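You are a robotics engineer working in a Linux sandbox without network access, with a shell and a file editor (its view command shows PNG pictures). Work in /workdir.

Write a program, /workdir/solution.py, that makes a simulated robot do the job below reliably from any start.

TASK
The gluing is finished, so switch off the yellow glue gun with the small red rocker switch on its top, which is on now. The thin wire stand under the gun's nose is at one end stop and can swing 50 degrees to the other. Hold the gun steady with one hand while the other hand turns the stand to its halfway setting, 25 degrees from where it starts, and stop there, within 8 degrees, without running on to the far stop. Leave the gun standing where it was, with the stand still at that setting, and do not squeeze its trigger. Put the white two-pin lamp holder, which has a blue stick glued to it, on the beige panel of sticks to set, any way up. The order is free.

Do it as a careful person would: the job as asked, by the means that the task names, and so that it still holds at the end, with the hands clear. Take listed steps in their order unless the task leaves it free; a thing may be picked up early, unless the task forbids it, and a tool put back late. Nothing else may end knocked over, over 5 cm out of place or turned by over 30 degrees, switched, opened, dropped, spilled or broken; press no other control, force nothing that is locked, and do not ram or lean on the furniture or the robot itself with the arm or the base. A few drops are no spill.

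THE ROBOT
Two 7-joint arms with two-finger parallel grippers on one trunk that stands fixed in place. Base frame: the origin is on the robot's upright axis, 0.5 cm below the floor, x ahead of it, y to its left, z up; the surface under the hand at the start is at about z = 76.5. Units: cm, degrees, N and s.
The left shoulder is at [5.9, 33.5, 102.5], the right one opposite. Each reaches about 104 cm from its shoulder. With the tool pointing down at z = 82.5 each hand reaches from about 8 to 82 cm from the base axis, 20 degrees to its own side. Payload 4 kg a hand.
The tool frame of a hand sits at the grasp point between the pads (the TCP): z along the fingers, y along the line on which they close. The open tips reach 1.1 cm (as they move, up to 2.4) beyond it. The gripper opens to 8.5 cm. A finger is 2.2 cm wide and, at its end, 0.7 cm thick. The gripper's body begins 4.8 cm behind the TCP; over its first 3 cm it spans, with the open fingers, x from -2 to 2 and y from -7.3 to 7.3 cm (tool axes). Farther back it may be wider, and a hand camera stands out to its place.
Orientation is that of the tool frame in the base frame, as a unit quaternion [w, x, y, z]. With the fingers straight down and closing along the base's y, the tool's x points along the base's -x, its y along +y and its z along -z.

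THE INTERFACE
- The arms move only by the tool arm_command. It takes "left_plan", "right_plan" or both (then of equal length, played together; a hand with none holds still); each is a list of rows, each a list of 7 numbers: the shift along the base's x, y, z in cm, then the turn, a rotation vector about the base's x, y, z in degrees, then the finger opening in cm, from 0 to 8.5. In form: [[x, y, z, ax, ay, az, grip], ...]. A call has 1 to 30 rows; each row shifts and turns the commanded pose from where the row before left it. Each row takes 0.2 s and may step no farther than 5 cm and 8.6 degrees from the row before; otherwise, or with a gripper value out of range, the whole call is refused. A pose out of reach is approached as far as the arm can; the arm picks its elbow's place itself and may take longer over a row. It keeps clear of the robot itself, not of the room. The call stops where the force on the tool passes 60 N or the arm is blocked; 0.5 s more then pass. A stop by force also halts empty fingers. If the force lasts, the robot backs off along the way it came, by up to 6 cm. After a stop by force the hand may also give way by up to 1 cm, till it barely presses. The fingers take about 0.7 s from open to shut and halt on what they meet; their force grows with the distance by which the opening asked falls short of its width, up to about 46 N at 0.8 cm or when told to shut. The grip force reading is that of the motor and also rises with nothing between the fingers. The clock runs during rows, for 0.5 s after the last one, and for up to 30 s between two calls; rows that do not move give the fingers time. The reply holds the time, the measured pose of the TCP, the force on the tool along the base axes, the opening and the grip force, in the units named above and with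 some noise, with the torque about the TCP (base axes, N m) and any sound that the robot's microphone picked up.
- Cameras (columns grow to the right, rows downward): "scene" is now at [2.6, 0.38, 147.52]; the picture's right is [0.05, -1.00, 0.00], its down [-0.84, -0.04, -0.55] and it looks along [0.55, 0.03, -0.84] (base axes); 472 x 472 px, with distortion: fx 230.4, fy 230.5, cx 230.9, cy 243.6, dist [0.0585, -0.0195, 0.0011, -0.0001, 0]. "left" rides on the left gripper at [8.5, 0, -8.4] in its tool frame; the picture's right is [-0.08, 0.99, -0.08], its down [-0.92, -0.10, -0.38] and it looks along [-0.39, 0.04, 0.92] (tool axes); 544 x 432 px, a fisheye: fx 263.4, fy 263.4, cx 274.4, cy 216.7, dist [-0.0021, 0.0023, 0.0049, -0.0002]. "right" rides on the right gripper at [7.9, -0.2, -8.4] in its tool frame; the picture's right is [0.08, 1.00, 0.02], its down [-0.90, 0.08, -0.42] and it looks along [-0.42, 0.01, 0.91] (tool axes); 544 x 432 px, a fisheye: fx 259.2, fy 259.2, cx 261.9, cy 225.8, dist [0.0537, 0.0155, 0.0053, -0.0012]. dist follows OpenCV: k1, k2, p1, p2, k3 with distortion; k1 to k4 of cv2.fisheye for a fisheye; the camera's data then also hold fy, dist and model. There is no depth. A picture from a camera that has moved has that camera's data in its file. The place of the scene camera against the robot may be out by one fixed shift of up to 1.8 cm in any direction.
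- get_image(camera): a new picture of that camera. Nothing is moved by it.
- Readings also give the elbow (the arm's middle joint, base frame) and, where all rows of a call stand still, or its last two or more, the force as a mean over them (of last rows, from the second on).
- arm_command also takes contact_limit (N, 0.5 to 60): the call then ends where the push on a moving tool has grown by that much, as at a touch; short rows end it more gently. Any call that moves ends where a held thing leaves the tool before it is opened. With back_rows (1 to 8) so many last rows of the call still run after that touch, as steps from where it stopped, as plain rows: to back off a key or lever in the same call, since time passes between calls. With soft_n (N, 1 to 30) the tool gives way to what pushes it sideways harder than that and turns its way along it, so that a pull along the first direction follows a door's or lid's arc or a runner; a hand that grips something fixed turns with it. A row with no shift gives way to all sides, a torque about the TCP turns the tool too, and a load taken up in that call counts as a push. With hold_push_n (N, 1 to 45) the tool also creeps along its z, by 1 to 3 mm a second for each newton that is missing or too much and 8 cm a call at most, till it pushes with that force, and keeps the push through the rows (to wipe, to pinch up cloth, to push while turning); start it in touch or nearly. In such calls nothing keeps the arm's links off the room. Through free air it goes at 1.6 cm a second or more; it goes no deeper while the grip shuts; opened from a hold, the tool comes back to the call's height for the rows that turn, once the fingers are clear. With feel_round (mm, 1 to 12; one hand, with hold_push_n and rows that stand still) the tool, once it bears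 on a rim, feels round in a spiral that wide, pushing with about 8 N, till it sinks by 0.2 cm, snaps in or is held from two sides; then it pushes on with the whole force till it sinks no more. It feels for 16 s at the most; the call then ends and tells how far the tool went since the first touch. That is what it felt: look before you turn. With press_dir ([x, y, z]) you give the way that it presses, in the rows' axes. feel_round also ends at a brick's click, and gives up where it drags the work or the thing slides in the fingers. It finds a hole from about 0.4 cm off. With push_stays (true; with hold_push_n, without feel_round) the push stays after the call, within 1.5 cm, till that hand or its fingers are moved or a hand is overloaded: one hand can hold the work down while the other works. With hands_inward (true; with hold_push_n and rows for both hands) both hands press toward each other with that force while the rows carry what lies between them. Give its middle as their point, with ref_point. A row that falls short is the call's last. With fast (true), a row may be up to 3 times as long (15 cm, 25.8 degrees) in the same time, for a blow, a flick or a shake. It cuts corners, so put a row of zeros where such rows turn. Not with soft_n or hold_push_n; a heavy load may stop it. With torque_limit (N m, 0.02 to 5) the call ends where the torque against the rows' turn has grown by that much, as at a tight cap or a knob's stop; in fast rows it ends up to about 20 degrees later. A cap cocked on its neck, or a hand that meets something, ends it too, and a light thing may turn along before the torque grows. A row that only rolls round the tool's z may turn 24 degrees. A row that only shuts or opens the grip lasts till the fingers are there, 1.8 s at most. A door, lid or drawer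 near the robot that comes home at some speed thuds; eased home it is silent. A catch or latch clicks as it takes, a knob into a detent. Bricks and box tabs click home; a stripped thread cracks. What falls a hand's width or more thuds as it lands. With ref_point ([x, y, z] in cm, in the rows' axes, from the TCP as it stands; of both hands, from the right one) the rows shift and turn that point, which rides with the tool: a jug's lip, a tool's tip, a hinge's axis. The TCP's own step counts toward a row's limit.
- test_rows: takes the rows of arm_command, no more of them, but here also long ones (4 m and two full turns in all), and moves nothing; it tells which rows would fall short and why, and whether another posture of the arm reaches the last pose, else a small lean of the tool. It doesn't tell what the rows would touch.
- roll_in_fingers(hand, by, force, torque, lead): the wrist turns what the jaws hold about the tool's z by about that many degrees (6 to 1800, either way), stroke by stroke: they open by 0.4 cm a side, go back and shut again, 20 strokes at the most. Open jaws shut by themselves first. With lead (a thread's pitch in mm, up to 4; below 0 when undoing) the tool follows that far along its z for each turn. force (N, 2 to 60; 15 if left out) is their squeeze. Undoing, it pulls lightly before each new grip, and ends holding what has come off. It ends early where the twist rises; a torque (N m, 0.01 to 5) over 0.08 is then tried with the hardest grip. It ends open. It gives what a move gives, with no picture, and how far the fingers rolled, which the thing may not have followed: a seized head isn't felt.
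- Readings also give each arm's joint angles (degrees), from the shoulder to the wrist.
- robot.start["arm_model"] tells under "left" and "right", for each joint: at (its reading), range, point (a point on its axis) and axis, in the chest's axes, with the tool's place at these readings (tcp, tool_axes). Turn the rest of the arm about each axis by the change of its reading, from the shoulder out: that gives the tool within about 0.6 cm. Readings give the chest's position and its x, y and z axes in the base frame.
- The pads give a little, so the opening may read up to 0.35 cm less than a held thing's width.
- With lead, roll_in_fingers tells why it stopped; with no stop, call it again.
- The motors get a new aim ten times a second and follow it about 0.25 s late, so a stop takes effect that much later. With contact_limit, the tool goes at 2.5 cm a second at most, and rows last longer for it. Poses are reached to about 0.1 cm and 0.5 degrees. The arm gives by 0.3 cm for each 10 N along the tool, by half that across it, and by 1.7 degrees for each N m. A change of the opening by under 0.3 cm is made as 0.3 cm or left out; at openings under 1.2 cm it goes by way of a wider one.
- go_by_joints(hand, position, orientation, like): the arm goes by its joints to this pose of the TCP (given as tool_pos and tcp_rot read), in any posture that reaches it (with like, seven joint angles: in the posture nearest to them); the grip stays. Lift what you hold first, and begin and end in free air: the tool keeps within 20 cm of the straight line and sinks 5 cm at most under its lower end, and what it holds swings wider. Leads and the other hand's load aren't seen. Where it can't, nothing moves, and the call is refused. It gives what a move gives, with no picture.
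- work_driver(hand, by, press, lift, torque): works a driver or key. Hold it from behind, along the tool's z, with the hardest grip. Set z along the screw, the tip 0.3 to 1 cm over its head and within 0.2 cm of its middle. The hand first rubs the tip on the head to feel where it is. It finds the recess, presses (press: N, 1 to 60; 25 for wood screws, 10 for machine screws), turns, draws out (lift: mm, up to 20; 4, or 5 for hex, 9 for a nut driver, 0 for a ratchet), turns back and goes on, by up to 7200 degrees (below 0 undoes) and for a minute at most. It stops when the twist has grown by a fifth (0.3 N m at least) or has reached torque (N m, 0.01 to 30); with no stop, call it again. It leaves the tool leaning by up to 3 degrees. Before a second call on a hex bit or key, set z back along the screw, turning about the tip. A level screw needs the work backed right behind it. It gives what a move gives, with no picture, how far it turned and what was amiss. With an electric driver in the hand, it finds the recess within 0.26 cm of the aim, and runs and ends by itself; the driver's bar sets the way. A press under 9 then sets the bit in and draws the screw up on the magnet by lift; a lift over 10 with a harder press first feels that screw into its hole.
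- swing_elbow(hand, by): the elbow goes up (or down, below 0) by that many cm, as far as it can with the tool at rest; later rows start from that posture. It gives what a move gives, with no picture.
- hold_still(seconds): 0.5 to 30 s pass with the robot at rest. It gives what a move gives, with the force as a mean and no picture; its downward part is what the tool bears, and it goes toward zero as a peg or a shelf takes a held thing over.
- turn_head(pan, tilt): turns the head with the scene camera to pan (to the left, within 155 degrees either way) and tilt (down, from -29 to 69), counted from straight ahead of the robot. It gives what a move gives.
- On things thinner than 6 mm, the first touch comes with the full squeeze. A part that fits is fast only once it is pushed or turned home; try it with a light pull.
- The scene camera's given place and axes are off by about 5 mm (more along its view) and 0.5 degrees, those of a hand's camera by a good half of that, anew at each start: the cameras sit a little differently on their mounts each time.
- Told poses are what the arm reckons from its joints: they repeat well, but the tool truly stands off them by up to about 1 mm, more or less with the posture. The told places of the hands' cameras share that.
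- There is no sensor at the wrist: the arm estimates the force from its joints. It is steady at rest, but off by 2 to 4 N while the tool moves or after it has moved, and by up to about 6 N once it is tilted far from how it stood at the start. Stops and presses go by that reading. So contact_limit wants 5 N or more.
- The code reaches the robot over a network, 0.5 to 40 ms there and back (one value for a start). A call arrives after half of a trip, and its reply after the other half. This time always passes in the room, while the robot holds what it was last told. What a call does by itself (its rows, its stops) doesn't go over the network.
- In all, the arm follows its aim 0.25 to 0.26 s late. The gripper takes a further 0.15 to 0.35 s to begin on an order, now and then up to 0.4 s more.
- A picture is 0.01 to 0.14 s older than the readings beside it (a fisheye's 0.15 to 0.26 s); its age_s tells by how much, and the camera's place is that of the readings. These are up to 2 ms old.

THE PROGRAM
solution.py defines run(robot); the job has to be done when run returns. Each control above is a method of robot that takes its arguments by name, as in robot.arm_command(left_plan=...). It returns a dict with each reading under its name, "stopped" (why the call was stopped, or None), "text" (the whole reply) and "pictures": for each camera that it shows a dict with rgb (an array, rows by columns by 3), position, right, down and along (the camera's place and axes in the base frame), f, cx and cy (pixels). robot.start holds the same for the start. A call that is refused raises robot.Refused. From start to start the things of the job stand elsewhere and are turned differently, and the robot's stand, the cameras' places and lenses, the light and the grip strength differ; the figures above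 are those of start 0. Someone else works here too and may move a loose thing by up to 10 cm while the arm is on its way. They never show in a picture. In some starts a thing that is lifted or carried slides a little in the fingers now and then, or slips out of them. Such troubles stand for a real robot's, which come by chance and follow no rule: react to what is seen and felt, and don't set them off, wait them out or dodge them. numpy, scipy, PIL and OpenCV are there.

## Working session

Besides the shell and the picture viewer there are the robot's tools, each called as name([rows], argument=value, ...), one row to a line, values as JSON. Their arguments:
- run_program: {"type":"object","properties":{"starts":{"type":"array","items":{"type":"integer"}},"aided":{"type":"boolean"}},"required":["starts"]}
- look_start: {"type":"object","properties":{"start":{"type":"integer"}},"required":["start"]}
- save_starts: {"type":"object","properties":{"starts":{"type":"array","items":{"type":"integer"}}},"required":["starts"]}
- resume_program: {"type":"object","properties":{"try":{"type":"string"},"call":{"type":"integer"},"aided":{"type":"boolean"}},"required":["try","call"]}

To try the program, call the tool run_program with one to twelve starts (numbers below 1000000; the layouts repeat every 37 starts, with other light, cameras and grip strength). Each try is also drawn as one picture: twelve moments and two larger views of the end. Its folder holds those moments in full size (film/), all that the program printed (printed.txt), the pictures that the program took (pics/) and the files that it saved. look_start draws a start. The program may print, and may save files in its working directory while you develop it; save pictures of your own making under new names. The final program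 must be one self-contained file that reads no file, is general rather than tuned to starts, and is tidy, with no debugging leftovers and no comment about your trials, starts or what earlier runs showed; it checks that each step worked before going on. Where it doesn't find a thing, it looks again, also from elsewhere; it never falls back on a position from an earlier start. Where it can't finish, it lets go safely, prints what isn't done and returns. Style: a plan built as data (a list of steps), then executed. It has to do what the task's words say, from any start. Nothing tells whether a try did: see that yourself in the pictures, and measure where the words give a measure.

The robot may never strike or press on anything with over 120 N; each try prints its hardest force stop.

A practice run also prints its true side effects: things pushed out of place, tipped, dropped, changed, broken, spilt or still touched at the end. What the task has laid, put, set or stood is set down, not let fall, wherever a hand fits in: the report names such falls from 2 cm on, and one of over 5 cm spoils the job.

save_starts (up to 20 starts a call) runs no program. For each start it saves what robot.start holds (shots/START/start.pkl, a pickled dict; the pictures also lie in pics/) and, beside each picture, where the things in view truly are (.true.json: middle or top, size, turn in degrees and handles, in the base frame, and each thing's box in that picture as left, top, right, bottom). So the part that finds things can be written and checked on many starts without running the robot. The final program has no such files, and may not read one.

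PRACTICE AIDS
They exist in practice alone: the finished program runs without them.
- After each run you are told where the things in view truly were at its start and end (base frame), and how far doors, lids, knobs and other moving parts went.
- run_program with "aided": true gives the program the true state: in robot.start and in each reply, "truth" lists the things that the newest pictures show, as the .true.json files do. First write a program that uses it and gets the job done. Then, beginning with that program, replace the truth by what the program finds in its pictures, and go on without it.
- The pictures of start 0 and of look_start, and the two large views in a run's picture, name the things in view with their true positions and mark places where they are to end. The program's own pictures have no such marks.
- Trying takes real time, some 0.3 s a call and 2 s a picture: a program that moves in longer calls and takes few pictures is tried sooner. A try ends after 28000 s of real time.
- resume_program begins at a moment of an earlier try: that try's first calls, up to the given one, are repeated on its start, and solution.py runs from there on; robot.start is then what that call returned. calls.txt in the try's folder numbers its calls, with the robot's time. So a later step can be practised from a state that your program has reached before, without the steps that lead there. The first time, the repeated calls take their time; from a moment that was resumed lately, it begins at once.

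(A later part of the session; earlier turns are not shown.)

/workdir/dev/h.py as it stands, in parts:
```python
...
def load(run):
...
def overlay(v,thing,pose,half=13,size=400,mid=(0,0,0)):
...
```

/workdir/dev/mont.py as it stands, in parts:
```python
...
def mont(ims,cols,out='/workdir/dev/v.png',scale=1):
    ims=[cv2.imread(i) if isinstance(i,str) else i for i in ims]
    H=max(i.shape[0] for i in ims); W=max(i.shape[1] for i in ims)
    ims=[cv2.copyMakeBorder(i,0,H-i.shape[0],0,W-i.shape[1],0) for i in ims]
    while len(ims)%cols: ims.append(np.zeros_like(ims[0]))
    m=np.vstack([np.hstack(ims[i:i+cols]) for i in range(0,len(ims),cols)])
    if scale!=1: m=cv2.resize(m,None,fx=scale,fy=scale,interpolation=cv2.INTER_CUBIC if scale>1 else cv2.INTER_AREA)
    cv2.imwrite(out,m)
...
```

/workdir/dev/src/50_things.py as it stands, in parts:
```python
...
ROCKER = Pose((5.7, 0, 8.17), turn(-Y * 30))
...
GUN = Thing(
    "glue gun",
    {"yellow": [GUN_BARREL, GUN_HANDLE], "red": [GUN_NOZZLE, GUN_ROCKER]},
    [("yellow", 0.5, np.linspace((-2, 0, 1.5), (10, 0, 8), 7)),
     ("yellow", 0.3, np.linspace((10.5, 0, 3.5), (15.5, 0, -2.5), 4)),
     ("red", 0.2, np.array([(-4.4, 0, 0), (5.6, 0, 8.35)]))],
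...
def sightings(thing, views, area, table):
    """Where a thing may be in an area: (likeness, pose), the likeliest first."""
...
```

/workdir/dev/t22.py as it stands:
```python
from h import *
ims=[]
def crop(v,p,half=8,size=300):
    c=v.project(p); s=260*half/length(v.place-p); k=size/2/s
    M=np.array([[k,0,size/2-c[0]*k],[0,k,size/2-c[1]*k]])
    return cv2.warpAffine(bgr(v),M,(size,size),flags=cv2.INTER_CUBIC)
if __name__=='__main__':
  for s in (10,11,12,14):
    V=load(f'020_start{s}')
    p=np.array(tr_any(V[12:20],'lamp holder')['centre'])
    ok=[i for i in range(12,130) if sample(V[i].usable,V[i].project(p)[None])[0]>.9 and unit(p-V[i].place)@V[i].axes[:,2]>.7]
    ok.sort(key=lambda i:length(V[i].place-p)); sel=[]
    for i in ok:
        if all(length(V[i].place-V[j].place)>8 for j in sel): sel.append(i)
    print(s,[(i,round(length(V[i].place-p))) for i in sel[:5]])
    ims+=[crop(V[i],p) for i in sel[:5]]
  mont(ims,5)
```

run_program(starts=[100,101,102,103,104,105,106,107,108,109])

```text
start 100: the program ran to its end; ended at 315 s after 250 calls; force stops 0; side effects: none; picture: runs/022_start100/film.png
truly, at the start (base frame, cm): glue gun middle [80.6, -14.7, 79.7], turned 74.0 degrees; wire stand middle [82.5, -8.4, 77.2], turned to 0.0 degrees (shut 0.0, open 50.0); lamp holder middle [76.5, 9.7, 78.7], turned 161.0 degrees; stick panel middle [33.2, -6.5, 76.1], turned 138.0 degrees; stick lamp shade middle [49.7, 29.8, 80.3], turned -40.0 degrees; bead jar lid middle [60.2, 3.0, 84.8], turned 14.0 degrees; bead jar middle [60.2, 3.0, 80.6], turned 14.0 degrees; stick offcut middle [65.3, 37.5, 76.0], turned -49.0 degrees; square-ended popsicle stick middle [77.1, 11.2, 78.7], turned -5.0 degrees; popsicle stick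 middle [54.3, -5.1, 76.0], turned -128.0 degrees; popsicle stick middle [63.0, -2.2, 76.0], turned -133.0 degrees; popsicle stick middle [53.8, -20.1, 76.0], turned 20.0 degrees; hot glue stick middle [54.9, -29.7, 76.9], turned -98.0 degrees; popsicle stick middle [74.1, 5.9, 76.0], turned 167.0 degrees; hot glue stick middle [56.6, -30.1, 76.9], turned -96.0 degrees; popsicle stick middle [61.3, 48.1, 76.0], turned -16.0 degrees
truly, at the end (base frame, cm): glue gun switch middle [80.9, -13.7, 88.1], turned to -10.0 degrees (shut -10.0, open 10.0); glue gun middle [80.6, -14.5, 79.6], turned 74.0 degrees; wire stand middle [82.1, -9.3, 77.1], turned to 23.5 degrees (shut 0.0, open 50.0); lamp holder middle [33.4, -6.7, 79.1], turned 162.0 degrees; stick panel middle [33.2, -6.5, 76.1], turned 138.0 degrees; stick lamp shade middle [49.7, 29.8, 80.3], turned -40.0 degrees; brown peg jaw middle [49.9, -49.8, 76.4], turned to -0.0 degrees (shut 0.0, open 19.0); wooden peg middle [49.0, -49.6, 76.4], turned -121.0 degrees; hot glue stick middle [58.2, -30.5, 76.9], turned -98.0 degrees; hot glue stick middle [56.6, -30.1, 76.9], turned -96.0 degrees; beige peg jaw middle [44.5, -43.6, 76.4], turned to -0.0 degrees (shut 0.0, open 19.0); hot glue stick middle [54.9, -29.7, 76.9], turned -98.0 degrees; wooden peg middle [43.6, -43.5, 76.4], turned -115.0 degrees; hot glue stick middle [60.0, -30.3, 76.9], turned -96.0 degrees; refill tray middle [57.5, -30.2, 76.7], turned -97.0 degrees; popsicle stick middle [61.3, 48.1, 76.0], turned -16.0 degrees
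truly, parts that move: wire stand turns from 0 (shut) to 50 (open) degrees: 0 at the start, 0 to 23.5 on the way, 23.5 at the end; brown peg jaw turns from 0 (shut) to 19 (open) degrees: -0 at the start, -0 to -0 on the way, -0 at the end; beige peg jaw turns from 0 (shut) to 19 (open) degrees: -0 at the start, -0 to -0 on the way, -0 at the end; glue gun switch turns from -10 (shut) to 10 (open) degrees: 10 at the start, -10 to 10 on the way, -10 at the end; glue gun trigger turns from 0 (shut) to 20 (open) degrees: -0 at the start, -0 to -0 on the way, -0 at the end; first table socket switch turns from -10 (shut) to 10 (open) degrees: -10 at the start, -10 to -10 on the way, -10 at the end; second table socket switch turns from -10 (shut) to 10 (open) degrees: -10 at the start, -10 to -10 on the way, -10 at the end; third table socket switch turns from -10 (shut) to 10 (open) degrees: -10 at the start, -10 to -10 on the way, -10 at the end
All done.

start 101: the program ran to its end; ended at 316 s after 250 calls; force stops 0; side effects: none; picture: runs/022_start101/film.png
truly, at the start (base frame, cm): glue gun switch middle [82.7, -11.4, 88.9], turned to 10.0 degrees (shut -10.0, open 10.0); glue gun middle [82.4, -12.1, 80.5], turned 83.0 degrees; wire stand middle [83.2, -5.5, 77.9], turned to 0.0 degrees (shut 0.0, open 50.0); lamp holder middle [76.8, 10.4, 79.4], turned 171.0 degrees; stick panel middle [37.7, -10.2, 76.9], turned -122.0 degrees; lid middle [60.0, -10.9, 97.7], turned 38.0 degrees; popsicle stick middle [53.2, -22.9, 76.8], turned 55.0 degrees; water bottle middle [60.0, -10.9, 87.3], turned 38.0 degrees; hot glue stick middle [59.1, -30.7, 77.6], turned -89.0 degrees; stick lamp shade middle [45.4, 21.7, 81.1], turned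 -65.0 degrees; hot glue stick middle [60.8, -30.9, 77.6], turned -87.0 degrees; refill tray middle [61.7, -30.9, 77.5], turned -88.0 degrees; hot glue stick middle [62.6, -31.0, 77.6], turned -89.0 degrees; popsicle stick middle [57.3, -18.0, 76.8], turned -35.0 degrees; hot glue stick middle [64.2, -30.6, 77.6], turned -87.0 degrees; wooden peg middle [61.2, -43.7, 77.1], turned -125.0 degrees
truly, at the end (base frame, cm): glue gun switch middle [82.5, -11.1, 88.7], turned to -10.0 degrees (shut -10.0, open 10.0); glue gun middle [82.3, -12.0, 80.3], turned 82.0 degrees; wire stand middle [83.1, -6.7, 77.8], turned to 25.2 degrees (shut 0.0, open 50.0); lamp holder middle [37.8, -10.0, 79.8], turned 171.0 degrees; stick panel middle [37.7, -10.2, 76.9], turned -122.0 degrees; lid middle [60.0, -10.9, 97.7], turned 38.0 degrees; stick lamp shade middle [45.4, 21.7, 81.1], turned -65.0 degrees; wooden peg middle [61.2, -43.7, 77.1], turned -125.0 degrees; brown peg jaw middle [62.0, -44.0, 77.1], turned to -0.0 degrees (shut 0.0, open 19.0); beige peg jaw middle [51.3, -50.7, 77.1], turned to -0.0 degrees (shut 0.0, open 19.0); wooden peg middle [50.5, -50.9, 77.1], turned -92.0 degrees; hot glue stick middle [59.1, -30.7, 77.6], turned -89.0 degrees; popsicle stick middle [58.4, 43.0, 76.8], turned 0.0 degrees; hot glue stick middle [60.8, -30.9, 77.6], turned -87.0 degrees; hot glue stick middle [62.6, -31.0, 77.6], turned -89.0 degrees; refill tray middle [61.7, -30.9, 77.5], turned -88.0 degrees
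truly, parts that move: glue gun switch turns from -10 (shut) to 10 (open) degrees: 10 at the start, -10 to 10 on the way, -10 at the end; wire stand turns from 0 (shut) to 50 (open) degrees: 0 at the start, 0 to 25.2 on the way, 25.2 at the end; brown peg jaw turns from 0 (shut) to 19 (open) degrees: -0 at the start, -0 to -0 on the way, -0 at the end; beige peg jaw turns from 0 (shut) to 19 (open) degrees: -0 at the start, -0 to -0 on the way, -0 at the end; glue gun trigger turns from 0 (shut) to 20 (open) degrees: -0 at the start, -0 to -0 on the way, -0 at the end; first table socket switch turns from -10 (shut) to 10 (open) degrees: -10 at the start, -10 to -10 on the way, -10 at the end; second table socket switch turns from -10 (shut) to 10 (open) degrees: -10 at the start, -10 to -10 on the way, -10 at the end; third table socket switch turns from -10 (shut) to 10 (open) degrees: -10 at the start, -10 to -10 on the way, -10 at the end
All done.

start 102: the program ran to its end; ended at 353 s after 272 calls; force stops 0; side effects: none; picture: runs/022_start102/film.png
truly, at the start (base frame, cm): glue gun middle [82.9, -13.1, 80.2], turned 76.0 degrees; lamp holder middle [77.1, 10.5, 79.1], turned 163.0 degrees; stick panel middle [31.0, 14.8, 76.6], turned 87.0 degrees; lid middle [65.2, -8.0, 97.4], turned 86.0 degrees; bead jar lid middle [59.9, 8.8, 85.3], turned -71.0 degrees; hot glue stick middle [57.4, -28.6, 77.3], turned -97.0 degrees; stick lamp shade middle [51.6, 28.5, 80.8], turned -100.0 degrees; hot glue stick middle [59.0, -28.9, 77.3], turned -95.0 degrees; water bottle middle [65.2, -8.0, 87.0], turned 86.0 degrees; hot glue stick middle [60.7, -29.3, 77.3], turned -97.0 degrees; refill tray middle [59.9, -29.0, 77.2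], turned -96.0 degrees; hot glue stick middle [62.4, -29.1, 77.3], turned -95.0 degrees; bead jar middle [59.9, 8.8, 81.0], turned -71.0 degrees; wooden peg middle [49.1, -43.1, 76.9], turned -89.0 degrees; beige peg jaw middle [50.0, -42.9, 76.9], turned to -0.0 degrees (shut 0.0, open 19.0); popsicle stick middle [64.4, -19.7, 76.5], turned -21.0 degrees
truly, at the end (base frame, cm): glue gun switch middle [83.0, -11.9, 88.4], turned to -10.0 degrees (shut -10.0, open 10.0); glue gun middle [82.8, -12.9, 80.0], turned 74.0 degrees; wire stand middle [84.3, -7.8, 77.5], turned to 25.6 degrees (shut 0.0, open 50.0); lamp holder middle [30.7, 14.4, 79.5], turned -162.0 degrees; stick panel middle [31.0, 14.8, 76.6], turned 87.0 degrees; stick lamp shade middle [51.6, 28.5, 80.8], turned -100.0 degrees; wooden peg middle [57.5, -45.3, 76.9], turned -84.0 degrees; brown peg jaw middle [58.4, -44.9, 76.9], turned to -0.0 degrees (shut 0.0, open 19.0); beige peg jaw middle [50.0, -42.9, 76.9], turned to -0.0 degrees (shut 0.0, open 19.0); wooden peg middle [49.1, -43.1, 76.9], turned -89.0 degrees; hot glue stick middle [57.4, -28.6, 77.3], turned -97.0 degrees; hot glue stick middle [59.0, -28.9, 77.3], turned -95.0 degrees; hot glue stick middle [60.7, -29.3, 77.3], turned -97.0 degrees; hot glue stick middle [62.4, -29.1, 77.3], turned -95.0 degrees; refill tray middle [59.9, -29.0, 77.2], turned -96.0 degrees; popsicle stick middle [63.0, 42.5, 76.5], turned 1.0 degrees
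truly, parts that move: beige peg jaw turns from 0 (shut) to 19 (open) degrees: -0 at the start, -0 to -0 on the way, -0 at the end; brown peg jaw turns from 0 (shut) to 19 (open) degrees: -0 at the start, -0 to -0 on the way, -0 at the end; glue gun switch turns from -10 (shut) to 10 (open) degrees: 10 at the start, -10 to 10 on the way, -10 at the end; wire stand turns from 0 (shut) to 50 (open) degrees: 0 at the start, 0 to 25.6 on the way, 25.6 at the end; glue gun trigger turns from 0 (shut) to 20 (open) degrees: -0 at the start, -0 to -0 on the way, -0 at the end; first table socket switch turns from -10 (shut) to 10 (open) degrees: -10 at the start, -10 to -10 on the way, -10 at the end; second table socket switch turns from -10 (shut) to 10 (open) degrees: -10 at the start, -10 to -10 on the way, -10 at the end; third table socket switch turns from -10 (shut) to 10 (open) degrees: -10 at the start, -10 to -10 on the way, -10 at the end
All done.

start 103: the program ran to its end; ended at 360 s after 300 calls; force stops 0; side effects: none; picture: runs/022_start103/film.png
truly, at the start (base frame, cm): glue gun switch middle [83.0, -7.1, 88.8], turned to 10.0 degrees (shut -10.0, open 10.0); glue gun middle [82.7, -7.8, 80.4], turned 84.0 degrees; wire stand middle [83.4, -1.2, 77.8], turned to 0.0 degrees (shut 0.0, open 50.0); lamp holder middle [76.4, 14.3, 79.3], turned 171.0 degrees; stick panel middle [42.7, -8.2, 76.8], turned 3.0 degrees; hot glue stick middle [59.7, -26.8, 77.5], turned -88.0 degrees; popsicle stick middle [58.3, -15.5, 76.7], turned 44.0 degrees; hot glue stick middle [61.5, -26.9, 77.5], turned -86.0 degrees; hot glue stick middle [63.2, -27.1, 77.5], turned -88.0 degrees; refill tray middle [62.4, -26.9, 77.4], turned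 -87.0 degrees; hot glue stick middle [64.8, -26.6, 77.5], turned -86.0 degrees; popsicle stick middle [61.1, -9.3, 76.7], turned 28.0 degrees; bead jar lid middle [63.8, 9.3, 85.5], turned -24.0 degrees; wooden peg middle [51.4, -41.1, 77.1], turned -127.0 degrees; beige peg jaw middle [52.2, -41.5, 77.1], turned to -0.0 degrees (shut 0.0, open 19.0); stick lamp shade middle [36.8, 23.9, 81.0], turned -104.0 degrees
truly, at the end (base frame, cm): glue gun switch middle [82.7, -6.6, 88.6], turned to -10.0 degrees (shut -10.0, open 10.0); glue gun middle [82.6, -7.6, 80.2], turned 83.0 degrees; wire stand middle [83.2, -2.3, 77.7], turned to 25.1 degrees (shut 0.0, open 50.0); lamp holder middle [42.9, -7.9, 79.7], turned 171.0 degrees; stick panel middle [42.7, -8.2, 76.8], turned 3.0 degrees; beige peg jaw middle [52.2, -41.5, 77.1], turned to -0.0 degrees (shut 0.0, open 19.0); wooden peg middle [51.4, -41.1, 77.1], turned -127.0 degrees; wooden peg middle [62.6, -48.9, 77.1], turned -54.0 degrees; brown peg jaw middle [63.2, -48.2, 77.1], turned to -0.0 degrees (shut 0.0, open 19.0); stick lamp shade middle [36.8, 23.9, 81.0], turned -104.0 degrees; hot glue stick middle [59.7, -26.8, 77.5], turned -88.0 degrees; popsicle stick middle [57.6, 49.8, 76.7], turned -15.0 degrees; hot glue stick middle [61.5, -26.9, 77.5], turned -86.0 degrees; hot glue stick middle [63.2, -27.1, 77.5], turned -88.0 degrees; popsicle stick middle [57.7, 52.2, 76.7], turned -5.0 degrees; refill tray middle [62.4, -26.9, 77.4], turned -87.0 degrees
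truly, parts that move: glue gun switch turns from -10 (shut) to 10 (open) degrees: 10 at the start, -10 to 10 on the way, -10 at the end; wire stand turns from 0 (shut) to 50 (open) degrees: 0 at the start, 0 to 25.1 on the way, 25.1 at the end; beige peg jaw turns from 0 (shut) to 19 (open) degrees: -0 at the start, -0 to -0 on the way, -0 at the end; brown peg jaw turns from 0 (shut) to 19 (open) degrees: -0 at the start, -0 to -0 on the way, -0 at the end; glue gun trigger turns from 0 (shut) to 20 (open) degrees: -0 at the start, -0 to -0 on the way, -0 at the end; first table socket switch turns from -10 (shut) to 10 (open) degrees: -10 at the start, -10 to -10 on the way, -10 at the end; second table socket switch turns from -10 (shut) to 10 (open) degrees: -10 at the start, -10 to -10 on the way, -10 at the end; third table socket switch turns from -10 (shut) to 10 (open) degrees: -10 at the start, -10 to -10 on the way, -10 at the end
All done.

start 104: the program ran to its end; ended at 325 s after 272 calls; force stops 0; side effects: none; picture: runs/022_start104/film.png
truly, at the start (base frame, cm): glue gun middle [81.8, -11.7, 80.4], turned 78.0 degrees; wire stand middle [83.3, -5.3, 77.9], turned to 0.0 degrees (shut 0.0, open 50.0); lamp holder middle [76.6, 12.3, 79.4], turned 169.0 degrees; stick panel middle [40.4, -7.4, 76.8], turned -58.0 degrees; stick lamp shade middle [43.2, 24.4, 81.0], turned -142.0 degrees; popsicle stick middle [58.2, -11.9, 76.7], turned 29.0 degrees; hot glue stick middle [56.8, -28.0, 77.5], turned -95.0 degrees; popsicle stick middle [52.7, 3.0, 76.7], turned -106.0 degrees; hot glue stick middle [58.5, -28.3, 77.5], turned -93.0 degrees; refill tray middle [59.4, -28.4, 77.4], turned -94.0 degrees; hot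 glue stick middle [60.2, -28.6, 77.5], turned -95.0 degrees; popsicle stick middle [63.0, -18.7, 76.7], turned -10.0 degrees; hot glue stick middle [61.9, -28.4, 77.5], turned -93.0 degrees; popsicle stick middle [63.9, 2.5, 76.7], turned -165.0 degrees; beige peg jaw middle [52.4, -41.2, 77.1], turned to -0.0 degrees (shut 0.0, open 19.0); wooden peg middle [51.7, -41.7, 77.1], turned -65.0 degrees
truly, at the end (base frame, cm): glue gun switch middle [81.9, -10.7, 88.7], turned to -10.0 degrees (shut -10.0, open 10.0); glue gun middle [81.7, -11.5, 80.3], turned 78.0 degrees; wire stand middle [82.8, -6.3, 77.7], turned to 24.0 degrees (shut 0.0, open 50.0); lamp holder middle [39.8, -7.0, 79.8], turned 169.0 degrees; stick panel middle [40.4, -7.4, 76.8], turned -58.0 degrees; stick lamp shade middle [43.2, 24.4, 81.0], turned -142.0 degrees; beige peg jaw middle [52.4, -41.2, 77.1], turned to -0.0 degrees (shut 0.0, open 19.0); wooden peg middle [51.7, -41.7, 77.1], turned -65.0 degrees; wooden peg middle [55.7, -49.1, 77.1], turned -125.0 degrees; brown peg jaw middle [56.5, -49.4, 77.1], turned to -0.0 degrees (shut 0.0, open 19.0); popsicle stick middle [60.7, 43.3, 76.7], turned 8.0 degrees; hot glue stick middle [56.8, -28.0, 77.5], turned -95.0 degrees; hot glue stick middle [58.5, -28.3, 77.5], turned -93.0 degrees; hot glue stick middle [60.2, -28.6, 77.5], turned -95.0 degrees; hot glue stick middle [61.9, -28.4, 77.5], turned -93.0 degrees; refill tray middle [59.4, -28.4, 77.4], turned -94.0 degrees
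truly, parts that move: wire stand turns from 0 (shut) to 50 (open) degrees: 0 at the start, 0 to 27.1 on the way, 24 at the end; beige peg jaw turns from 0 (shut) to 19 (open) degrees: -0 at the start, -0 to -0 on the way, -0 at the end; brown peg jaw turns from 0 (shut) to 19 (open) degrees: -0 at the start, -0 to -0 on the way, -0 at the end; glue gun switch turns from -10 (shut) to 10 (open) degrees: 10 at the start, -10 to 10 on the way, -10 at the end; glue gun trigger turns from 0 (shut) to 20 (open) degrees: -0 at the start, -0 to -0 on the way, -0 at the end; first table socket switch turns from -10 (shut) to 10 (open) degrees: -10 at the start, -10 to -10 on the way, -10 at the end; second table socket switch turns from -10 (shut) to 10 (open) degrees: -10 at the start, -10 to -10 on the way, -10 at the end; third table socket switch turns from -10 (shut) to 10 (open) degrees: -10 at the start, -10 to -10 on the way, -10 at the end
All done.

start 105: the program ran to its end; ended at 319 s after 250 calls; force stops 0; side effects: none; picture: runs/022_start105/film.png
truly, at the start (base frame, cm): glue gun middle [81.7, -15.9, 80.1], turned 79.0 degrees; wire stand middle [82.9, -9.4, 77.5], turned to 0.0 degrees (shut 0.0, open 50.0); lamp holder middle [77.2, 8.3, 79.0], turned 167.0 degrees; stick panel middle [34.8, -15.2, 76.5], turned -80.0 degrees; lid middle [57.4, -6.3, 97.4], turned -56.0 degrees; water bottle middle [57.8, -6.2, 87.0], turned -56.0 degrees; hot glue stick middle [57.3, -33.1, 77.2], turned -93.0 degrees; stick lamp shade middle [39.5, 24.5, 80.7], turned -74.0 degrees; hot glue stick middle [59.0, -33.4, 77.2], turned -91.0 degrees; hot glue stick middle [60.7, -33.6, 77.2], turned -93.0 degrees; refill tray middle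 [59.9, -33.4, 77.1], turned -92.0 degrees; popsicle stick middle [53.3, -14.1, 76.4], turned 63.0 degrees; hot glue stick middle [62.4, -33.3, 77.2], turned -91.0 degrees; wooden peg middle [50.7, -44.9, 76.8], turned -123.0 degrees; beige peg jaw middle [51.6, -45.2, 76.8], turned to -0.0 degrees (shut 0.0, open 19.0); popsicle stick middle [59.9, 1.0, 76.4], turned -169.0 degrees
truly, at the end (base frame, cm): glue gun switch middle [81.9, -14.9, 88.3], turned to -10.0 degrees (shut -10.0, open 10.0); glue gun middle [81.7, -15.9, 79.9], turned 78.0 degrees; wire stand middle [82.8, -10.7, 77.4], turned to 25.3 degrees (shut 0.0, open 50.0); lamp holder middle [34.9, -14.7, 79.4], turned 167.0 degrees; stick panel middle [34.8, -15.2, 76.5], turned -80.0 degrees; beige peg jaw middle [51.6, -45.2, 76.8], turned to -0.0 degrees (shut 0.0, open 19.0); wooden peg middle [50.7, -44.9, 76.8], turned -123.0 degrees; stick lamp shade middle [39.5, 24.5, 80.7], turned -74.0 degrees; hot glue stick middle [57.3, -33.1, 77.2], turned -93.0 degrees; hot glue stick middle [59.0, -33.4, 77.2], turned -91.0 degrees; wooden peg middle [52.2, -49.9, 76.8], turned -130.0 degrees; popsicle stick middle [56.7, 38.5, 76.4], turned -71.0 degrees; brown peg jaw middle [53.0, -50.2, 76.8], turned to -0.0 degrees (shut 0.0, open 19.0); hot glue stick middle [60.7, -33.6, 77.2], turned -93.0 degrees; hot glue stick middle [62.4, -33.3, 77.2], turned -91.0 degrees; refill tray middle [59.9, -33.4, 77.1], turned -92.0 degrees
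truly, parts that move: wire stand turns from 0 (shut) to 50 (open) degrees: 0 at the start, 0 to 25.3 on the way, 25.3 at the end; beige peg jaw turns from 0 (shut) to 19 (open) degrees: -0 at the start, -0 to -0 on the way, -0 at the end; brown peg jaw turns from 0 (shut) to 19 (open) degrees: -0 at the start, -0 to -0 on the way, -0 at the end; glue gun switch turns from -10 (shut) to 10 (open) degrees: 10 at the start, -10 to 10 on the way, -10 at the end; glue gun trigger turns from 0 (shut) to 20 (open) degrees: -0 at the start, -0 to -0 on the way, -0 at the end; first table socket switch turns from -10 (shut) to 10 (open) degrees: -10 at the start, -10 to -10 on the way, -10 at the end; second table socket switch turns from -10 (shut) to 10 (open) degrees: -10 at the start, -10 to -10 on the way, -10 at the end; third table socket switch turns from -10 (shut) to 10 (open) degrees: -10 at the start, -10 to -10 on the way, -10 at the end
All done.

start 106: the program ran to its end; ended at 336 s after 272 calls; force stops 0; side effects: none; picture: runs/022_start106/film.png
truly, at the start (base frame, cm): glue gun middle [81.6, -17.3, 79.2], turned 75.0 degrees; wire stand middle [83.4, -10.9, 76.7], turned to 0.0 degrees (shut 0.0, open 50.0); lamp holder middle [77.2, 8.8, 78.2], turned 137.0 degrees; stick panel middle [40.1, -0.2, 75.6], turned -142.0 degrees; bead jar lid middle [57.7, 5.4, 84.3], turned 53.0 degrees; stick lamp shade middle [53.6, 20.8, 79.8], turned -42.0 degrees; bead jar middle [57.7, 5.4, 80.1], turned 53.0 degrees; hot glue stick middle [55.8, -32.3, 76.3], turned -98.0 degrees; hot glue stick middle [57.5, -32.7, 76.3], turned -96.0 degrees; wooden peg middle [48.0, -42.2, 75.9], turned -110.0 degrees; beige peg jaw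 middle [48.9, -42.3, 75.9], turned to -0.0 degrees (shut 0.0, open 19.0); hot glue stick middle [59.2, -33.1, 76.3], turned -98.0 degrees; refill tray middle [58.4, -32.8, 76.2], turned -97.0 degrees; hot glue stick middle [60.9, -32.9, 76.3], turned -96.0 degrees; popsicle stick middle [55.5, -1.5, 75.5], turned -158.0 degrees; popsicle stick middle [53.8, -15.9, 75.5], turned -7.0 degrees
truly, at the end (base frame, cm): glue gun switch middle [81.9, -16.3, 87.6], turned to -10.0 degrees (shut -10.0, open 10.0); glue gun middle [81.7, -17.2, 79.1], turned 73.0 degrees; wire stand middle [83.3, -11.9, 76.6], turned to 21.6 degrees (shut 0.0, open 50.0); lamp holder middle [40.2, 0.5, 78.6], turned 136.0 degrees; stick panel middle [40.1, -0.2, 75.6], turned -142.0 degrees; beige peg jaw middle [48.9, -42.3, 75.9], turned to -0.0 degrees (shut 0.0, open 19.0); wooden peg middle [48.0, -42.2, 75.9], turned -110.0 degrees; stick lamp shade middle [53.6, 20.8, 79.8], turned -42.0 degrees; hot glue stick middle [57.5, -32.7, 76.3], turned -96.0 degrees; hot glue stick middle [55.8, -32.3, 76.3], turned -98.0 degrees; hot glue stick middle [59.2, -33.1, 76.3], turned -98.0 degrees; hot glue stick middle [60.9, -32.9, 76.3], turned -96.0 degrees; refill tray middle [58.4, -32.8, 76.2], turned -97.0 degrees; popsicle stick middle [59.6, 37.3, 75.5], turned -32.0 degrees; wooden peg middle [53.4, -54.0, 75.9], turned -117.0 degrees; brown peg jaw middle [54.2, -54.1, 75.9], turned to -0.0 degrees (shut 0.0, open 19.0)
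truly, parts that move: wire stand turns from 0 (shut) to 50 (open) degrees: 0 at the start, 0 to 21.6 on the way, 21.6 at the end; beige peg jaw turns from 0 (shut) to 19 (open) degrees: -0 at the start, -0 to -0 on the way, -0 at the end; brown peg jaw turns from 0 (shut) to 19 (open) degrees: -0 at the start, -0 to -0 on the way, -0 at the end; glue gun switch turns from -10 (shut) to 10 (open) degrees: 10 at the start, -10 to 10 on the way, -10 at the end; glue gun trigger turns from 0 (shut) to 20 (open) degrees: -0 at the start, -0 to -0 on the way, -0 at the end; first table socket switch turns from -10 (shut) to 10 (open) degrees: -10 at the start, -10 to -10 on the way, -10 at the end; second table socket switch turns from -10 (shut) to 10 (open) degrees: -10 at the start, -10 to -10 on the way, -10 at the end; third table socket switch turns from -10 (shut) to 10 (open) degrees: -10 at the start, -10 to -10 on the way, -10 at the end
All done.

start 107: the program ran to its end; ended at 321 s after 250 calls; force stops 0; side effects: none; picture: runs/022_start107/film.png
truly, at the start (base frame, cm): glue gun middle [77.6, -14.1, 79.6], turned 82.0 degrees; lamp holder middle [69.6, 10.9, 78.6], turned 146.0 degrees; stick panel middle [35.2, -14.4, 76.0], turned -31.0 degrees; stick lamp shade middle [43.2, 21.3, 80.2], turned -94.0 degrees; hot glue stick middle [53.9, -32.3, 76.7], turned -90.0 degrees; hot glue stick middle [55.6, -32.5, 76.7], turned -88.0 degrees; hot glue stick middle [57.3, -32.6, 76.7], turned -90.0 degrees; refill tray middle [56.5, -32.5, 76.6], turned -89.0 degrees; hot glue stick middle [59.0, -32.2, 76.7], turned -88.0 degrees; popsicle stick middle [56.9, -22.2, 75.9], turned -19.0 degrees; popsicle stick middle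 [58.7, -20.7, 75.9], turned -17.0 degrees; wooden peg middle [45.3, -46.2, 76.3], turned -94.0 degrees; beige peg jaw middle [46.2, -46.0, 76.3], turned to -0.0 degrees (shut 0.0, open 19.0); popsicle stick middle [50.3, -1.9, 75.9], turned -135.0 degrees; hot glue stick middle [77.2, -17.8, 88.1], turned 82.0 degrees; bead jar lid middle [65.6, 31.7, 84.7], turned 75.0 degrees
truly, at the end (base frame, cm): glue gun switch middle [77.8, -13.1, 87.9], turned to -10.0 degrees (shut -10.0, open 10.0); glue gun middle [77.6, -14.0, 79.5], turned 81.0 degrees; wire stand middle [78.5, -8.7, 76.9], turned to 24.2 degrees (shut 0.0, open 50.0); lamp holder middle [35.4, -14.3, 79.0], turned 146.0 degrees; stick panel middle [35.2, -14.5, 76.0], turned -31.0 degrees; bead jar lid middle [65.6, 31.7, 84.7], turned 75.0 degrees; popsicle stick middle [46.8, 39.4, 75.9], turned -36.0 degrees; bead jar middle [65.6, 31.7, 80.5], turned 75.0 degrees; hot glue stick middle [55.6, -32.5, 76.7], turned -88.0 degrees; hot glue stick middle [57.3, -32.6, 76.7], turned -90.0 degrees; hot glue stick middle [53.9, -32.3, 76.7], turned -90.0 degrees; stick lamp shade middle [43.2, 21.3, 80.2], turned -94.0 degrees; hot glue stick middle [59.0, -32.2, 76.7], turned -88.0 degrees; beige peg jaw middle [46.2, -46.0, 76.3], turned to -0.0 degrees (shut 0.0, open 19.0); refill tray middle [56.5, -32.5, 76.6], turned -89.0 degrees; wooden peg middle [45.3, -46.2, 76.3], turned -94.0 degrees
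truly, parts that move: beige peg jaw turns from 0 (shut) to 19 (open) degrees: -0 at the start, -0 to -0 on the way, -0 at the end; brown peg jaw turns from 0 (shut) to 19 (open) degrees: -0 at the start, -0 to -0 on the way, -0 at the end; glue gun switch turns from -10 (shut) to 10 (open) degrees: 10 at the start, -10 to 10 on the way, -10 at the end; wire stand turns from 0 (shut) to 50 (open) degrees: 0 at the start, 0 to 24.2 on the way, 24.2 at the end; glue gun trigger turns from 0 (shut) to 20 (open) degrees: -0 at the start, -0 to -0 on the way, -0 at the end; first table socket switch turns from -10 (shut) to 10 (open) degrees: -10 at the start, -10 to -10 on the way, -10 at the end; second table socket switch turns from -10 (shut) to 10 (open) degrees: -10 at the start, -10 to -10 on the way, -10 at the end; third table socket switch turns from -10 (shut) to 10 (open) degrees: -10 at the start, -10 to -10 on the way, -10 at the end
All done.

start 108: the program ran to its end; ended at 311 s after 250 calls; force stops 0; side effects: none; picture: runs/022_start108/film.png
truly, at the start (base frame, cm): glue gun switch middle [81.6, -13.9, 89.2], turned to 10.0 degrees (shut -10.0, open 10.0); glue gun middle [81.3, -14.6, 80.7], turned 82.0 degrees; wire stand middle [82.2, -8.1, 78.2], turned to 0.0 degrees (shut 0.0, open 50.0); lamp holder middle [72.9, 9.7, 79.7], turned 154.0 degrees; stick panel middle [35.3, -0.3, 77.1], turned -74.0 degrees; bead jar lid middle [58.0, 12.8, 85.8], turned 38.0 degrees; stick lamp shade middle [40.9, 23.2, 81.3], turned -78.0 degrees; bead jar middle [58.0, 12.8, 81.6], turned 38.0 degrees; stick offcut middle [56.9, 35.3, 77.0], turned -107.0 degrees; popsicle stick middle [50.2, 40.8, 77.0], turned -7.0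 degrees; popsicle stick middle [54.9, -0.2, 77.0], turned -100.0 degrees; square-ended popsicle stick middle [73.8, 11.2, 79.7], turned -12.0 degrees; popsicle stick middle [58.1, 46.0, 77.0], turned -7.0 degrees; popsicle stick middle [52.9, -20.3, 77.0], turned 57.0 degrees; popsicle stick middle [65.1, -1.2, 77.0], turned -137.0 degrees; popsicle stick middle [55.0, 50.5, 77.0], turned 12.0 degrees
truly, at the end (base frame, cm): glue gun switch middle [81.6, -13.6, 89.0], turned to -10.0 degrees (shut -10.0, open 10.0); glue gun middle [81.4, -14.5, 80.6], turned 82.0 degrees; wire stand middle [82.2, -9.1, 78.0], turned to 23.4 degrees (shut 0.0, open 50.0); lamp holder middle [34.7, 0.0, 80.1], turned 154.0 degrees; stick panel middle [35.3, -0.3, 77.1], turned -74.0 degrees; beige peg jaw middle [58.6, -45.5, 77.4], turned to -0.0 degrees (shut 0.0, open 19.0); wooden peg middle [58.6, -46.4, 77.4], turned -18.0 degrees; popsicle stick middle [50.2, 40.8, 77.0], turned -7.0 degrees; stick lamp shade middle [40.9, 23.2, 81.3], turned -78.0 degrees; hot glue stick middle [57.9, -33.0, 77.8], turned -90.0 degrees; hot glue stick middle [59.6, -33.1, 77.8], turned -88.0 degrees; hot glue stick middle [61.3, -33.3, 77.8], turned -90.0 degrees; refill tray middle [60.5, -33.1, 77.7], turned -89.0 degrees; hot glue stick middle [63.0, -32.9, 77.8], turned -88.0 degrees; popsicle stick middle [58.1, 46.0, 77.0], turned -7.0 degrees; bead jar lid middle [58.0, 12.8, 85.8], turned 38.0 degrees
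truly, parts that move: glue gun switch turns from -10 (shut) to 10 (open) degrees: 10 at the start, -10 to 10 on the way, -10 at the end; wire stand turns from 0 (shut) to 50 (open) degrees: 0 at the start, 0 to 23.4 on the way, 23.4 at the end; beige peg jaw turns from 0 (shut) to 19 (open) degrees: -0 at the start, -0 to -0 on the way, -0 at the end; glue gun trigger turns from 0 (shut) to 20 (open) degrees: -0 at the start, -0 to -0 on the way, -0 at the end; brown peg jaw turns from 0 (shut) to 19 (open) degrees: -0 at the start, -0 to -0 on the way, -0 at the end; first table socket switch turns from -10 (shut) to 10 (open) degrees: -10 at the start, -10 to -10 on the way, -10 at the end; second table socket switch turns from -10 (shut) to 10 (open) degrees: -10 at the start, -10 to -10 on the way, -10 at the end; third table socket switch turns from -10 (shut) to 10 (open) degrees: -10 at the start, -10 to -10 on the way, -10 at the end
All done.

start 109: the program ran to its end; ended at 316 s after 250 calls; force stops 0; side effects: none; picture: runs/022_start109/film.png
truly, at the start (base frame, cm): glue gun middle [83.7, -11.1, 80.8], turned 85.0 degrees; wire stand middle [84.3, -4.6, 78.2], turned to 0.0 degrees (shut 0.0, open 50.0); lamp holder middle [73.2, 12.3, 79.7], turned 162.0 degrees; stick panel middle [37.2, -21.1, 77.2], turned -64.0 degrees; lid middle [35.9, -43.4, 98.0], turned -100.0 degrees; stick lamp shade middle [41.4, 17.2, 81.4], turned -84.0 degrees; bead jar lid middle [57.7, 24.4, 85.9], turned -109.0 degrees; water bottle middle [35.9, -43.4, 87.6], turned -100.0 degrees; bead jar middle [57.7, 24.4, 81.6], turned -109.0 degrees; popsicle stick middle [55.7, 3.4, 77.1], turned 177.0 degrees; popsicle stick middle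 [57.2, -18.1, 77.1], turned 13.0 degrees; hot glue stick middle [61.1, -30.6, 77.9], turned -87.0 degrees; hot glue stick middle [62.8, -30.7, 77.9], turned -85.0 degrees; popsicle stick middle [64.7, -20.3, 77.1], turned -17.0 degrees; refill tray middle [63.7, -30.6, 77.8], turned -86.0 degrees; popsicle stick middle [63.5, -6.0, 77.1], turned -148.0 degrees
truly, at the end (base frame, cm): glue gun switch middle [83.7, -10.1, 89.1], turned to -10.0 degrees (shut -10.0, open 10.0); glue gun middle [83.5, -11.0, 80.7], turned 83.0 degrees; wire stand middle [84.2, -5.5, 78.1], turned to 21.5 degrees (shut 0.0, open 50.0); lamp holder middle [36.5, -21.0, 80.1], turned 163.0 degrees; stick panel middle [37.2, -21.1, 77.2], turned -64.0 degrees; lid middle [35.9, -43.4, 98.0], turned -100.0 degrees; bead jar lid middle [57.7, 24.4, 85.9], turned -109.0 degrees; water bottle middle [35.9, -43.4, 87.6], turned -100.0 degrees; wooden peg middle [57.9, -43.4, 77.5], turned -115.0 degrees; beige peg jaw middle [58.8, -43.5, 77.5], turned to -0.0 degrees (shut 0.0, open 19.0); bead jar middle [57.7, 24.4, 81.6], turned -109.0 degrees; popsicle stick middle [49.0, 42.5, 77.1], turned -47.0 degrees; wooden peg middle [61.6, -51.7, 77.5], turned -90.0 degrees; hot glue stick middle [61.1, -30.6, 77.9], turned -87.0 degrees; brown peg jaw middle [62.5, -51.5, 77.5], turned to -0.0 degrees (shut 0.0, open 19.0); hot glue stick middle [62.8, -30.7, 77.9], turned -85.0 degrees
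truly, parts that move: wire stand turns from 0 (shut) to 50 (open) degrees: 0 at the start, 0 to 21.5 on the way, 21.5 at the end; beige peg jaw turns from 0 (shut) to 19 (open) degrees: -0 at the start, -0 to -0 on the way, -0 at the end; brown peg jaw turns from 0 (shut) to 19 (open) degrees: -0 at the start, -0 to -0 on the way, -0 at the end; glue gun switch turns from -10 (shut) to 10 (open) degrees: 10 at the start, -10 to 10 on the way, -10 at the end; glue gun trigger turns from 0 (shut) to 20 (open) degrees: -0 at the start, -0 to -0 on the way, -0 at the end; first table socket switch turns from -10 (shut) to 10 (open) degrees: -10 at the start, -10 to -10 on the way, -10 at the end; second table socket switch turns from -10 (shut) to 10 (open) degrees: -10 at the start, -10 to -10 on the way, -10 at the end; third table socket switch turns from -10 (shut) to 10 (open) degrees: -10 at the start, -10 to -10 on the way, -10 at the end
All done.
```

```bash
cd /workdir/dev; cp -r src src_bak_022; python brief.py 022 | cut -c1-420; grep -h -A3 "== check that the lamp" ../runs/022_*/log.txt | grep cpu | cut -c1-80
```

```text
022_start100 L.84/.67 L.98/.68 carry_(d0.42 c0.00 top6.7) P.74 stop P.94 L.96/.55 s1.5,-1.25,1.25=None g0.94 click g0.70 s1,-1,1.75=None s14.5,14.25,15=None s21.75,21,22=None s22.5,24.25,23.75=None
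022_start101 L.8/.69 L.98/.69 carry_(d0.20 c0.00 top6.7) P.71 stop P.91 L.96/.6 s1.75,-3.75,-1.25=None g0.92 click g0.69 s1.75,-1.5,0=None s20.25,17,21=None s24.5,21,24.5=None s24,21.5,25=None
022_start102 L.75/.65 L.98/.7 carry_(d0.43 c0.08 top6.6) P.68 stop P.87 L.91/.59 s1,-0.5,2=None g0.96 click g0.72 s1.25,-1,1.5=None s10.5,11,11=None s21.5,20.25,20.75=None s25.75,23.75,25=None s25,24,25=None
022_start103 L.76/.63 L.98/.76 carry_(d0.64 c0.00 top6.8) P.68 stop P.94 L.94/.58 s1.25,-1.25,0=None g0.89 stop g0.97 s1.75,-3,0.5=None g0.94 stop g0.91 s-0.25,-2.5,0.25=None g0.95 click g0.73 s1.5,0,-0.5=None s23.25,18.75,20.25=None s24,20.25,23.75=None s26.25,24.5,25.5=None
022_start104 L.78/.68 L.97/.7 carry_(d0.00 c0.00 top6.8) P.79 stop P.92 L.96/.55 s2.75,-1.25,1=None g0.94 click g0.75 s0.25,0.25,0.25=None s15.25,15.25,16.25=None s26.75,26.25,28.25=None s23.5,21.25,22.25=None s23.25,23.5,25=None
022_start105 L.87/.66 L.98/.68 carry_(d0.52 c0.00 top6.5) P.73 stop P.94 L.96/.6 s-0.5,-4,-1.25=None g0.93 click g0.72 s1.25,-1.25,-1.25=None s20.75,16.5,20=None s24.75,18.75,23.75=None s24.25,21.25,25.25=None
022_start106 L.84/.66 L.98/.67 carry_(d0.52 c0.00 top6.8) P.61 stop P.96 L.97/.55 s1.5,0,1.75=None g0.98 click g0.76 s1.25,0,-0.75=None s12.25,12.75,13.75=None s20.25,22,21=None s20.5,21.5,21.5=None s20.75,21.5,22.5=None
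022_start107 L.82/.64 L.98/.65 carry_(d0.00 c0.00 top6.7) P.72 stop P.94 L.96/.55 s2.25,0.25,0.75=None g0.93 click g0.71 s1.75,-0.75,1=None s20,18.5,19.25=None s24.5,23.5,24=None s24.25,23.25,25=None
022_start108 L.87/.63 L.98/.71 carry_(d0.10 c0.00 top6.6) P.77 stop P.9 L.98/.49 s0.75,-0.25,1.5=None g0.92 click g0.72 s2.25,0.25,0.5=None s11.25,12.75,14.25=None s23.25,21,23=None s22.5,22.75,22.75=None
022_start109 L.76/.66 L.98/.67 carry_(d0.00 c0.00 top6.6) P.74 stop P.92 L.96/.59 s2.5,-1.5,1=None g0.91 click g0.74 s3,-1,0.75=None s15,14,16=None s22.75,20,22=None s22.5,21.25,23=None
   cpu 9.3 w 5.5 8.51 [ 51  25   2 101 -12  46 -48] [-36  25  -8  72 -32  87 -54
   cpu 8.6 w 5.48 8.53 [ 62  25   7 100  -2  40 -61] [-36  25  -8  72 -31  87 -5
   cpu 8.9 w 5.48 8.53 [ 24   7   1 126 -16  45 -20] [-36  25  -7  72 -32  87 -5
   cpu 8.3 w 5.52 8.52 [ 57  26   9 101  -3  38 -54] [-36  24  -7  72 -32  87 -5
   cpu 9.4 w 5.51 8.51 [ 55  25   6 101  -4  40 -54] [-36  25  -8  72 -32  87 -5
   cpu 9.7 w 5.48 8.51 [ 77  28  15  99   5  37 -74] [-36  24  -8  72 -32  87 -5
   cpu 10.3 w 5.51 8.53 [ 47  27  16 100 -23  52 -27] [-36  25  -8  72 -32  87 -
   cpu 8.9 w 5.48 8.51 [ 67  28   4  99  11  37 -78] [-36  25  -8  72 -31  87 -5
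   cpu 10.0 w 5.51 8.51 [ 36  22  -6 104 -10  49 -43] [-36  25  -8  72 -32  87 -
   cpu 8.9 w 5.52 8.52 [ 92  35  24  94  16  35 -90] [-36  24  -8  72 -31  87 -5
```

View /workdir/runs/022_start102/film.png

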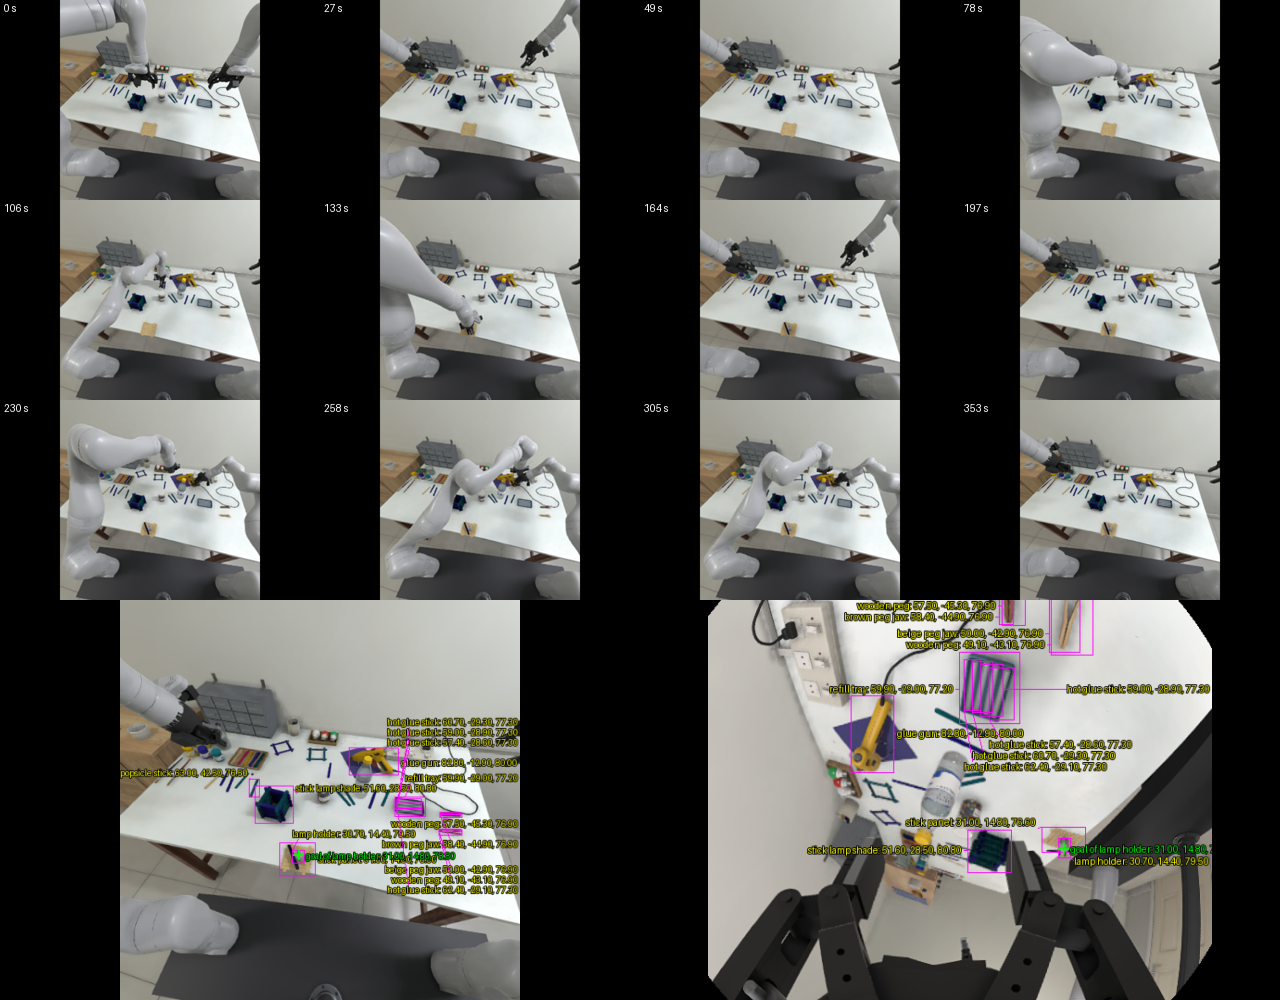

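```bash
cd /workdir/dev && sed -n '/== switch/,/== turn/p' ../runs/022_start103/log.txt | cut -c1-200; sed -n '/== switch/,/== turn/p' ../runs/020_start10/log.txt | grep call| cut -c1-200; grep -h click ../runs/022_*/log.txt ../runs/019_*/log.txt | cut -c1-170; cat > t36.py <<'E'
from t22 import *
import re
ims=[]
for r in ('022_start103','022_start100'):
    V=load(r); k=int(re.search(r'== switch.*shot (\d+)',open(f'/workdir/runs/{r}/log.txt').read())[1])
    G=sightings(GUN,V[k-3:k],((70,95),(-20,10)),V.table)[0][1]
    for i in (k-1,k,k+1)+((k+6,k+11) if r[-1]=='3' else (k-2,k-3)): ims.append(overlay(V[i],GUN,G,3.5,300,ROCKER.place))
mont(ims,5)
E
python t36.py
```

```text
== switch the glue gun off t 219.3 shot 33 call 149
   choose switch_off dislike 0.00 crowd 0.00 [83.25 -4.37 91.44] hd -60 tilt 43 top 19.2
   glow 0.8939888
   call 156 arm_command stopped in row 13 (left hand): the force on the tool changed by as muc [] ([-0.7, -0.4, 2.8], [-0.6, -0.5, 2.1])
   glow 0.966907
   confirm glue gun 0.86 of 0.88
   stand [1.75, -3.0, 0.5] None None
   choose switch_off dislike 0.00 crowd 0.00 [83.51 -4.78 91.47] hd -60 tilt 43 top 19.3
   glow 0.94253284
   call 181 arm_command stopped in row 19 (left hand): the force on the tool changed by as muc [] ([0.6, -0.1, 0.3], [-1.4, -1.5, 2.8])
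   glow 0.9126059
   confirm glue gun 0.86 of 0.88
   stand [-0.25, -2.5, 0.25] None None
   choose switch_off dislike 0.00 crowd 0.00 [83.92 -5.42 91.64] hd -62 tilt 43 top 19.5
   glow 0.9504227
   call 206 arm_command stopped in row 27 (left hand): the force on the tool changed by as muc ['heard: click'] ([0.8, 0.1, 3.3], [-3.2, -1.4, 3.9])
   glow 0.7297538
   cpu 3.0 w 0.0 2.93 [  8  63 -23  35 -12  54 -10] [ -3  78  -4  24 -35  74 -92]
== turn the stand halfway t 278.2 shot 45 call 209
== switch the glue gun off t 843.8 shot 158 call 921
   call 928 arm_command stopped in row 14 (left hand): the force on the tool changed by as muc [] ([1.6, 3.5, 0.7], [1.3, -3.1, 1.9])
   call 953 arm_command stopped in row 21 (left hand): the force on the tool changed by as muc ['heard: click'] ([-0.9, 3.7, -1.2], [1.2, -3.0, 1.9])
== turn the stand halfway t 881.0 shot 165 call 956
   call 156 arm_command stopped in row 15 (left hand): the force on the tool changed by as muc ['heard: click'] ([-1.6, 0.8, 1.5], [0.8, 1.9, 2.7])
   call 156 arm_command stopped in row 15 (left hand): the force on the tool changed by as muc ['heard: click'] ([-1.9, 2.5, 1.2], [-0.2, 2.2, -0.2])
   call 156 arm_command stopped in row 18 (left hand): the force on the tool changed by as muc ['heard: click'] ([-1.9, 0.8, 0.6], [-0.1, 2.7, 1.0])
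   call 206 arm_command stopped in row 27 (left hand): the force on the tool changed by as muc ['heard: click'] ([0.8, 0.1, 3.3], [-3.2, -1.4, 3.9])
   call 156 arm_command stopped in row 18 (left hand): the force on the tool changed by as muc ['heard: click'] ([3.6, 1.0, 2.9], [-1.1, -1.6, -1.7])
   call 156 arm_command stopped in row 14 (left hand): the force on the tool changed by as muc ['heard: click'] ([-0.2, 0.2, 0.6], [-0.2, 0.3, 1.2])
   call 156 arm_command stopped in row 18 (left hand): the force on the tool changed by as muc ['heard: click'] ([-1.0, -0.8, 2.1], [1.2, 0.4, 0.3])
   call 156 arm_command stopped in row 17 (left hand): the force on the tool changed by as muc ['heard: click'] ([2.8, -0.3, -3.4], [0.7, -1.9, 1.2])
   call 156 arm_command stopped in row 16 (left hand): the force on the tool changed by as muc ['heard: click'] ([-2.6, -0.5, 4.2], [-0.3, -0.2, 2.3])
   call 156 arm_command stopped in row 16 (left hand): the force on the tool changed by as muc ['heard: click'] ([-0.6, 0.8, 0.5], [3.2, -1.4, -0.1])
   call 181 arm_command stopped in row 16 (left hand): the force on the tool changed by as muc ['heard: click'] ([2.2, 3.3, 1.2], [-1.4, -0.9, 1.7])
   call 156 arm_command stopped in row 12 (left hand): the force on the tool changed by as muc ['heard: click'] ([-2.4, -0.2, 2.9], [0.0, -2.0, -1.3])
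   call 181 arm_command stopped in row 16 (left hand): the force on the tool changed by as muc ['heard: click'] ([-0.1, 0.7, 1.4], [-0.5, -4.6, 0.7])
   call 272 arm_command stopped in row 13 (left hand): the force on the tool changed by as muc ['heard: click'] ([-0.3, 0.8, -0.3], [1.3, 1.8, -0.3])
   call 156 arm_command stopped in row 13 (left hand): the force on the tool changed by as muc ['heard: click'] ([0.7, 0.6, 3.7], [0.1, 2.3, 1.5])
   call 156 arm_command stopped in row 13 (left hand): the force on the tool changed by as muc ['heard: click'] ([2.1, 0.1, 0.9], [-1.3, -0.6, 0.9])
   call 156 arm_command stopped in row 12 (left hand): the force on the tool changed by as muc ['heard: click'] ([1.3, 2.2, 2.4], [-2.3, 0.0, -1.2])
   call 156 arm_command stopped in row 14 (left hand): the force on the tool changed by as muc ['heard: click'] ([0.1, -0.1, 2.4], [-0.7, 1.7, 0.4])
```

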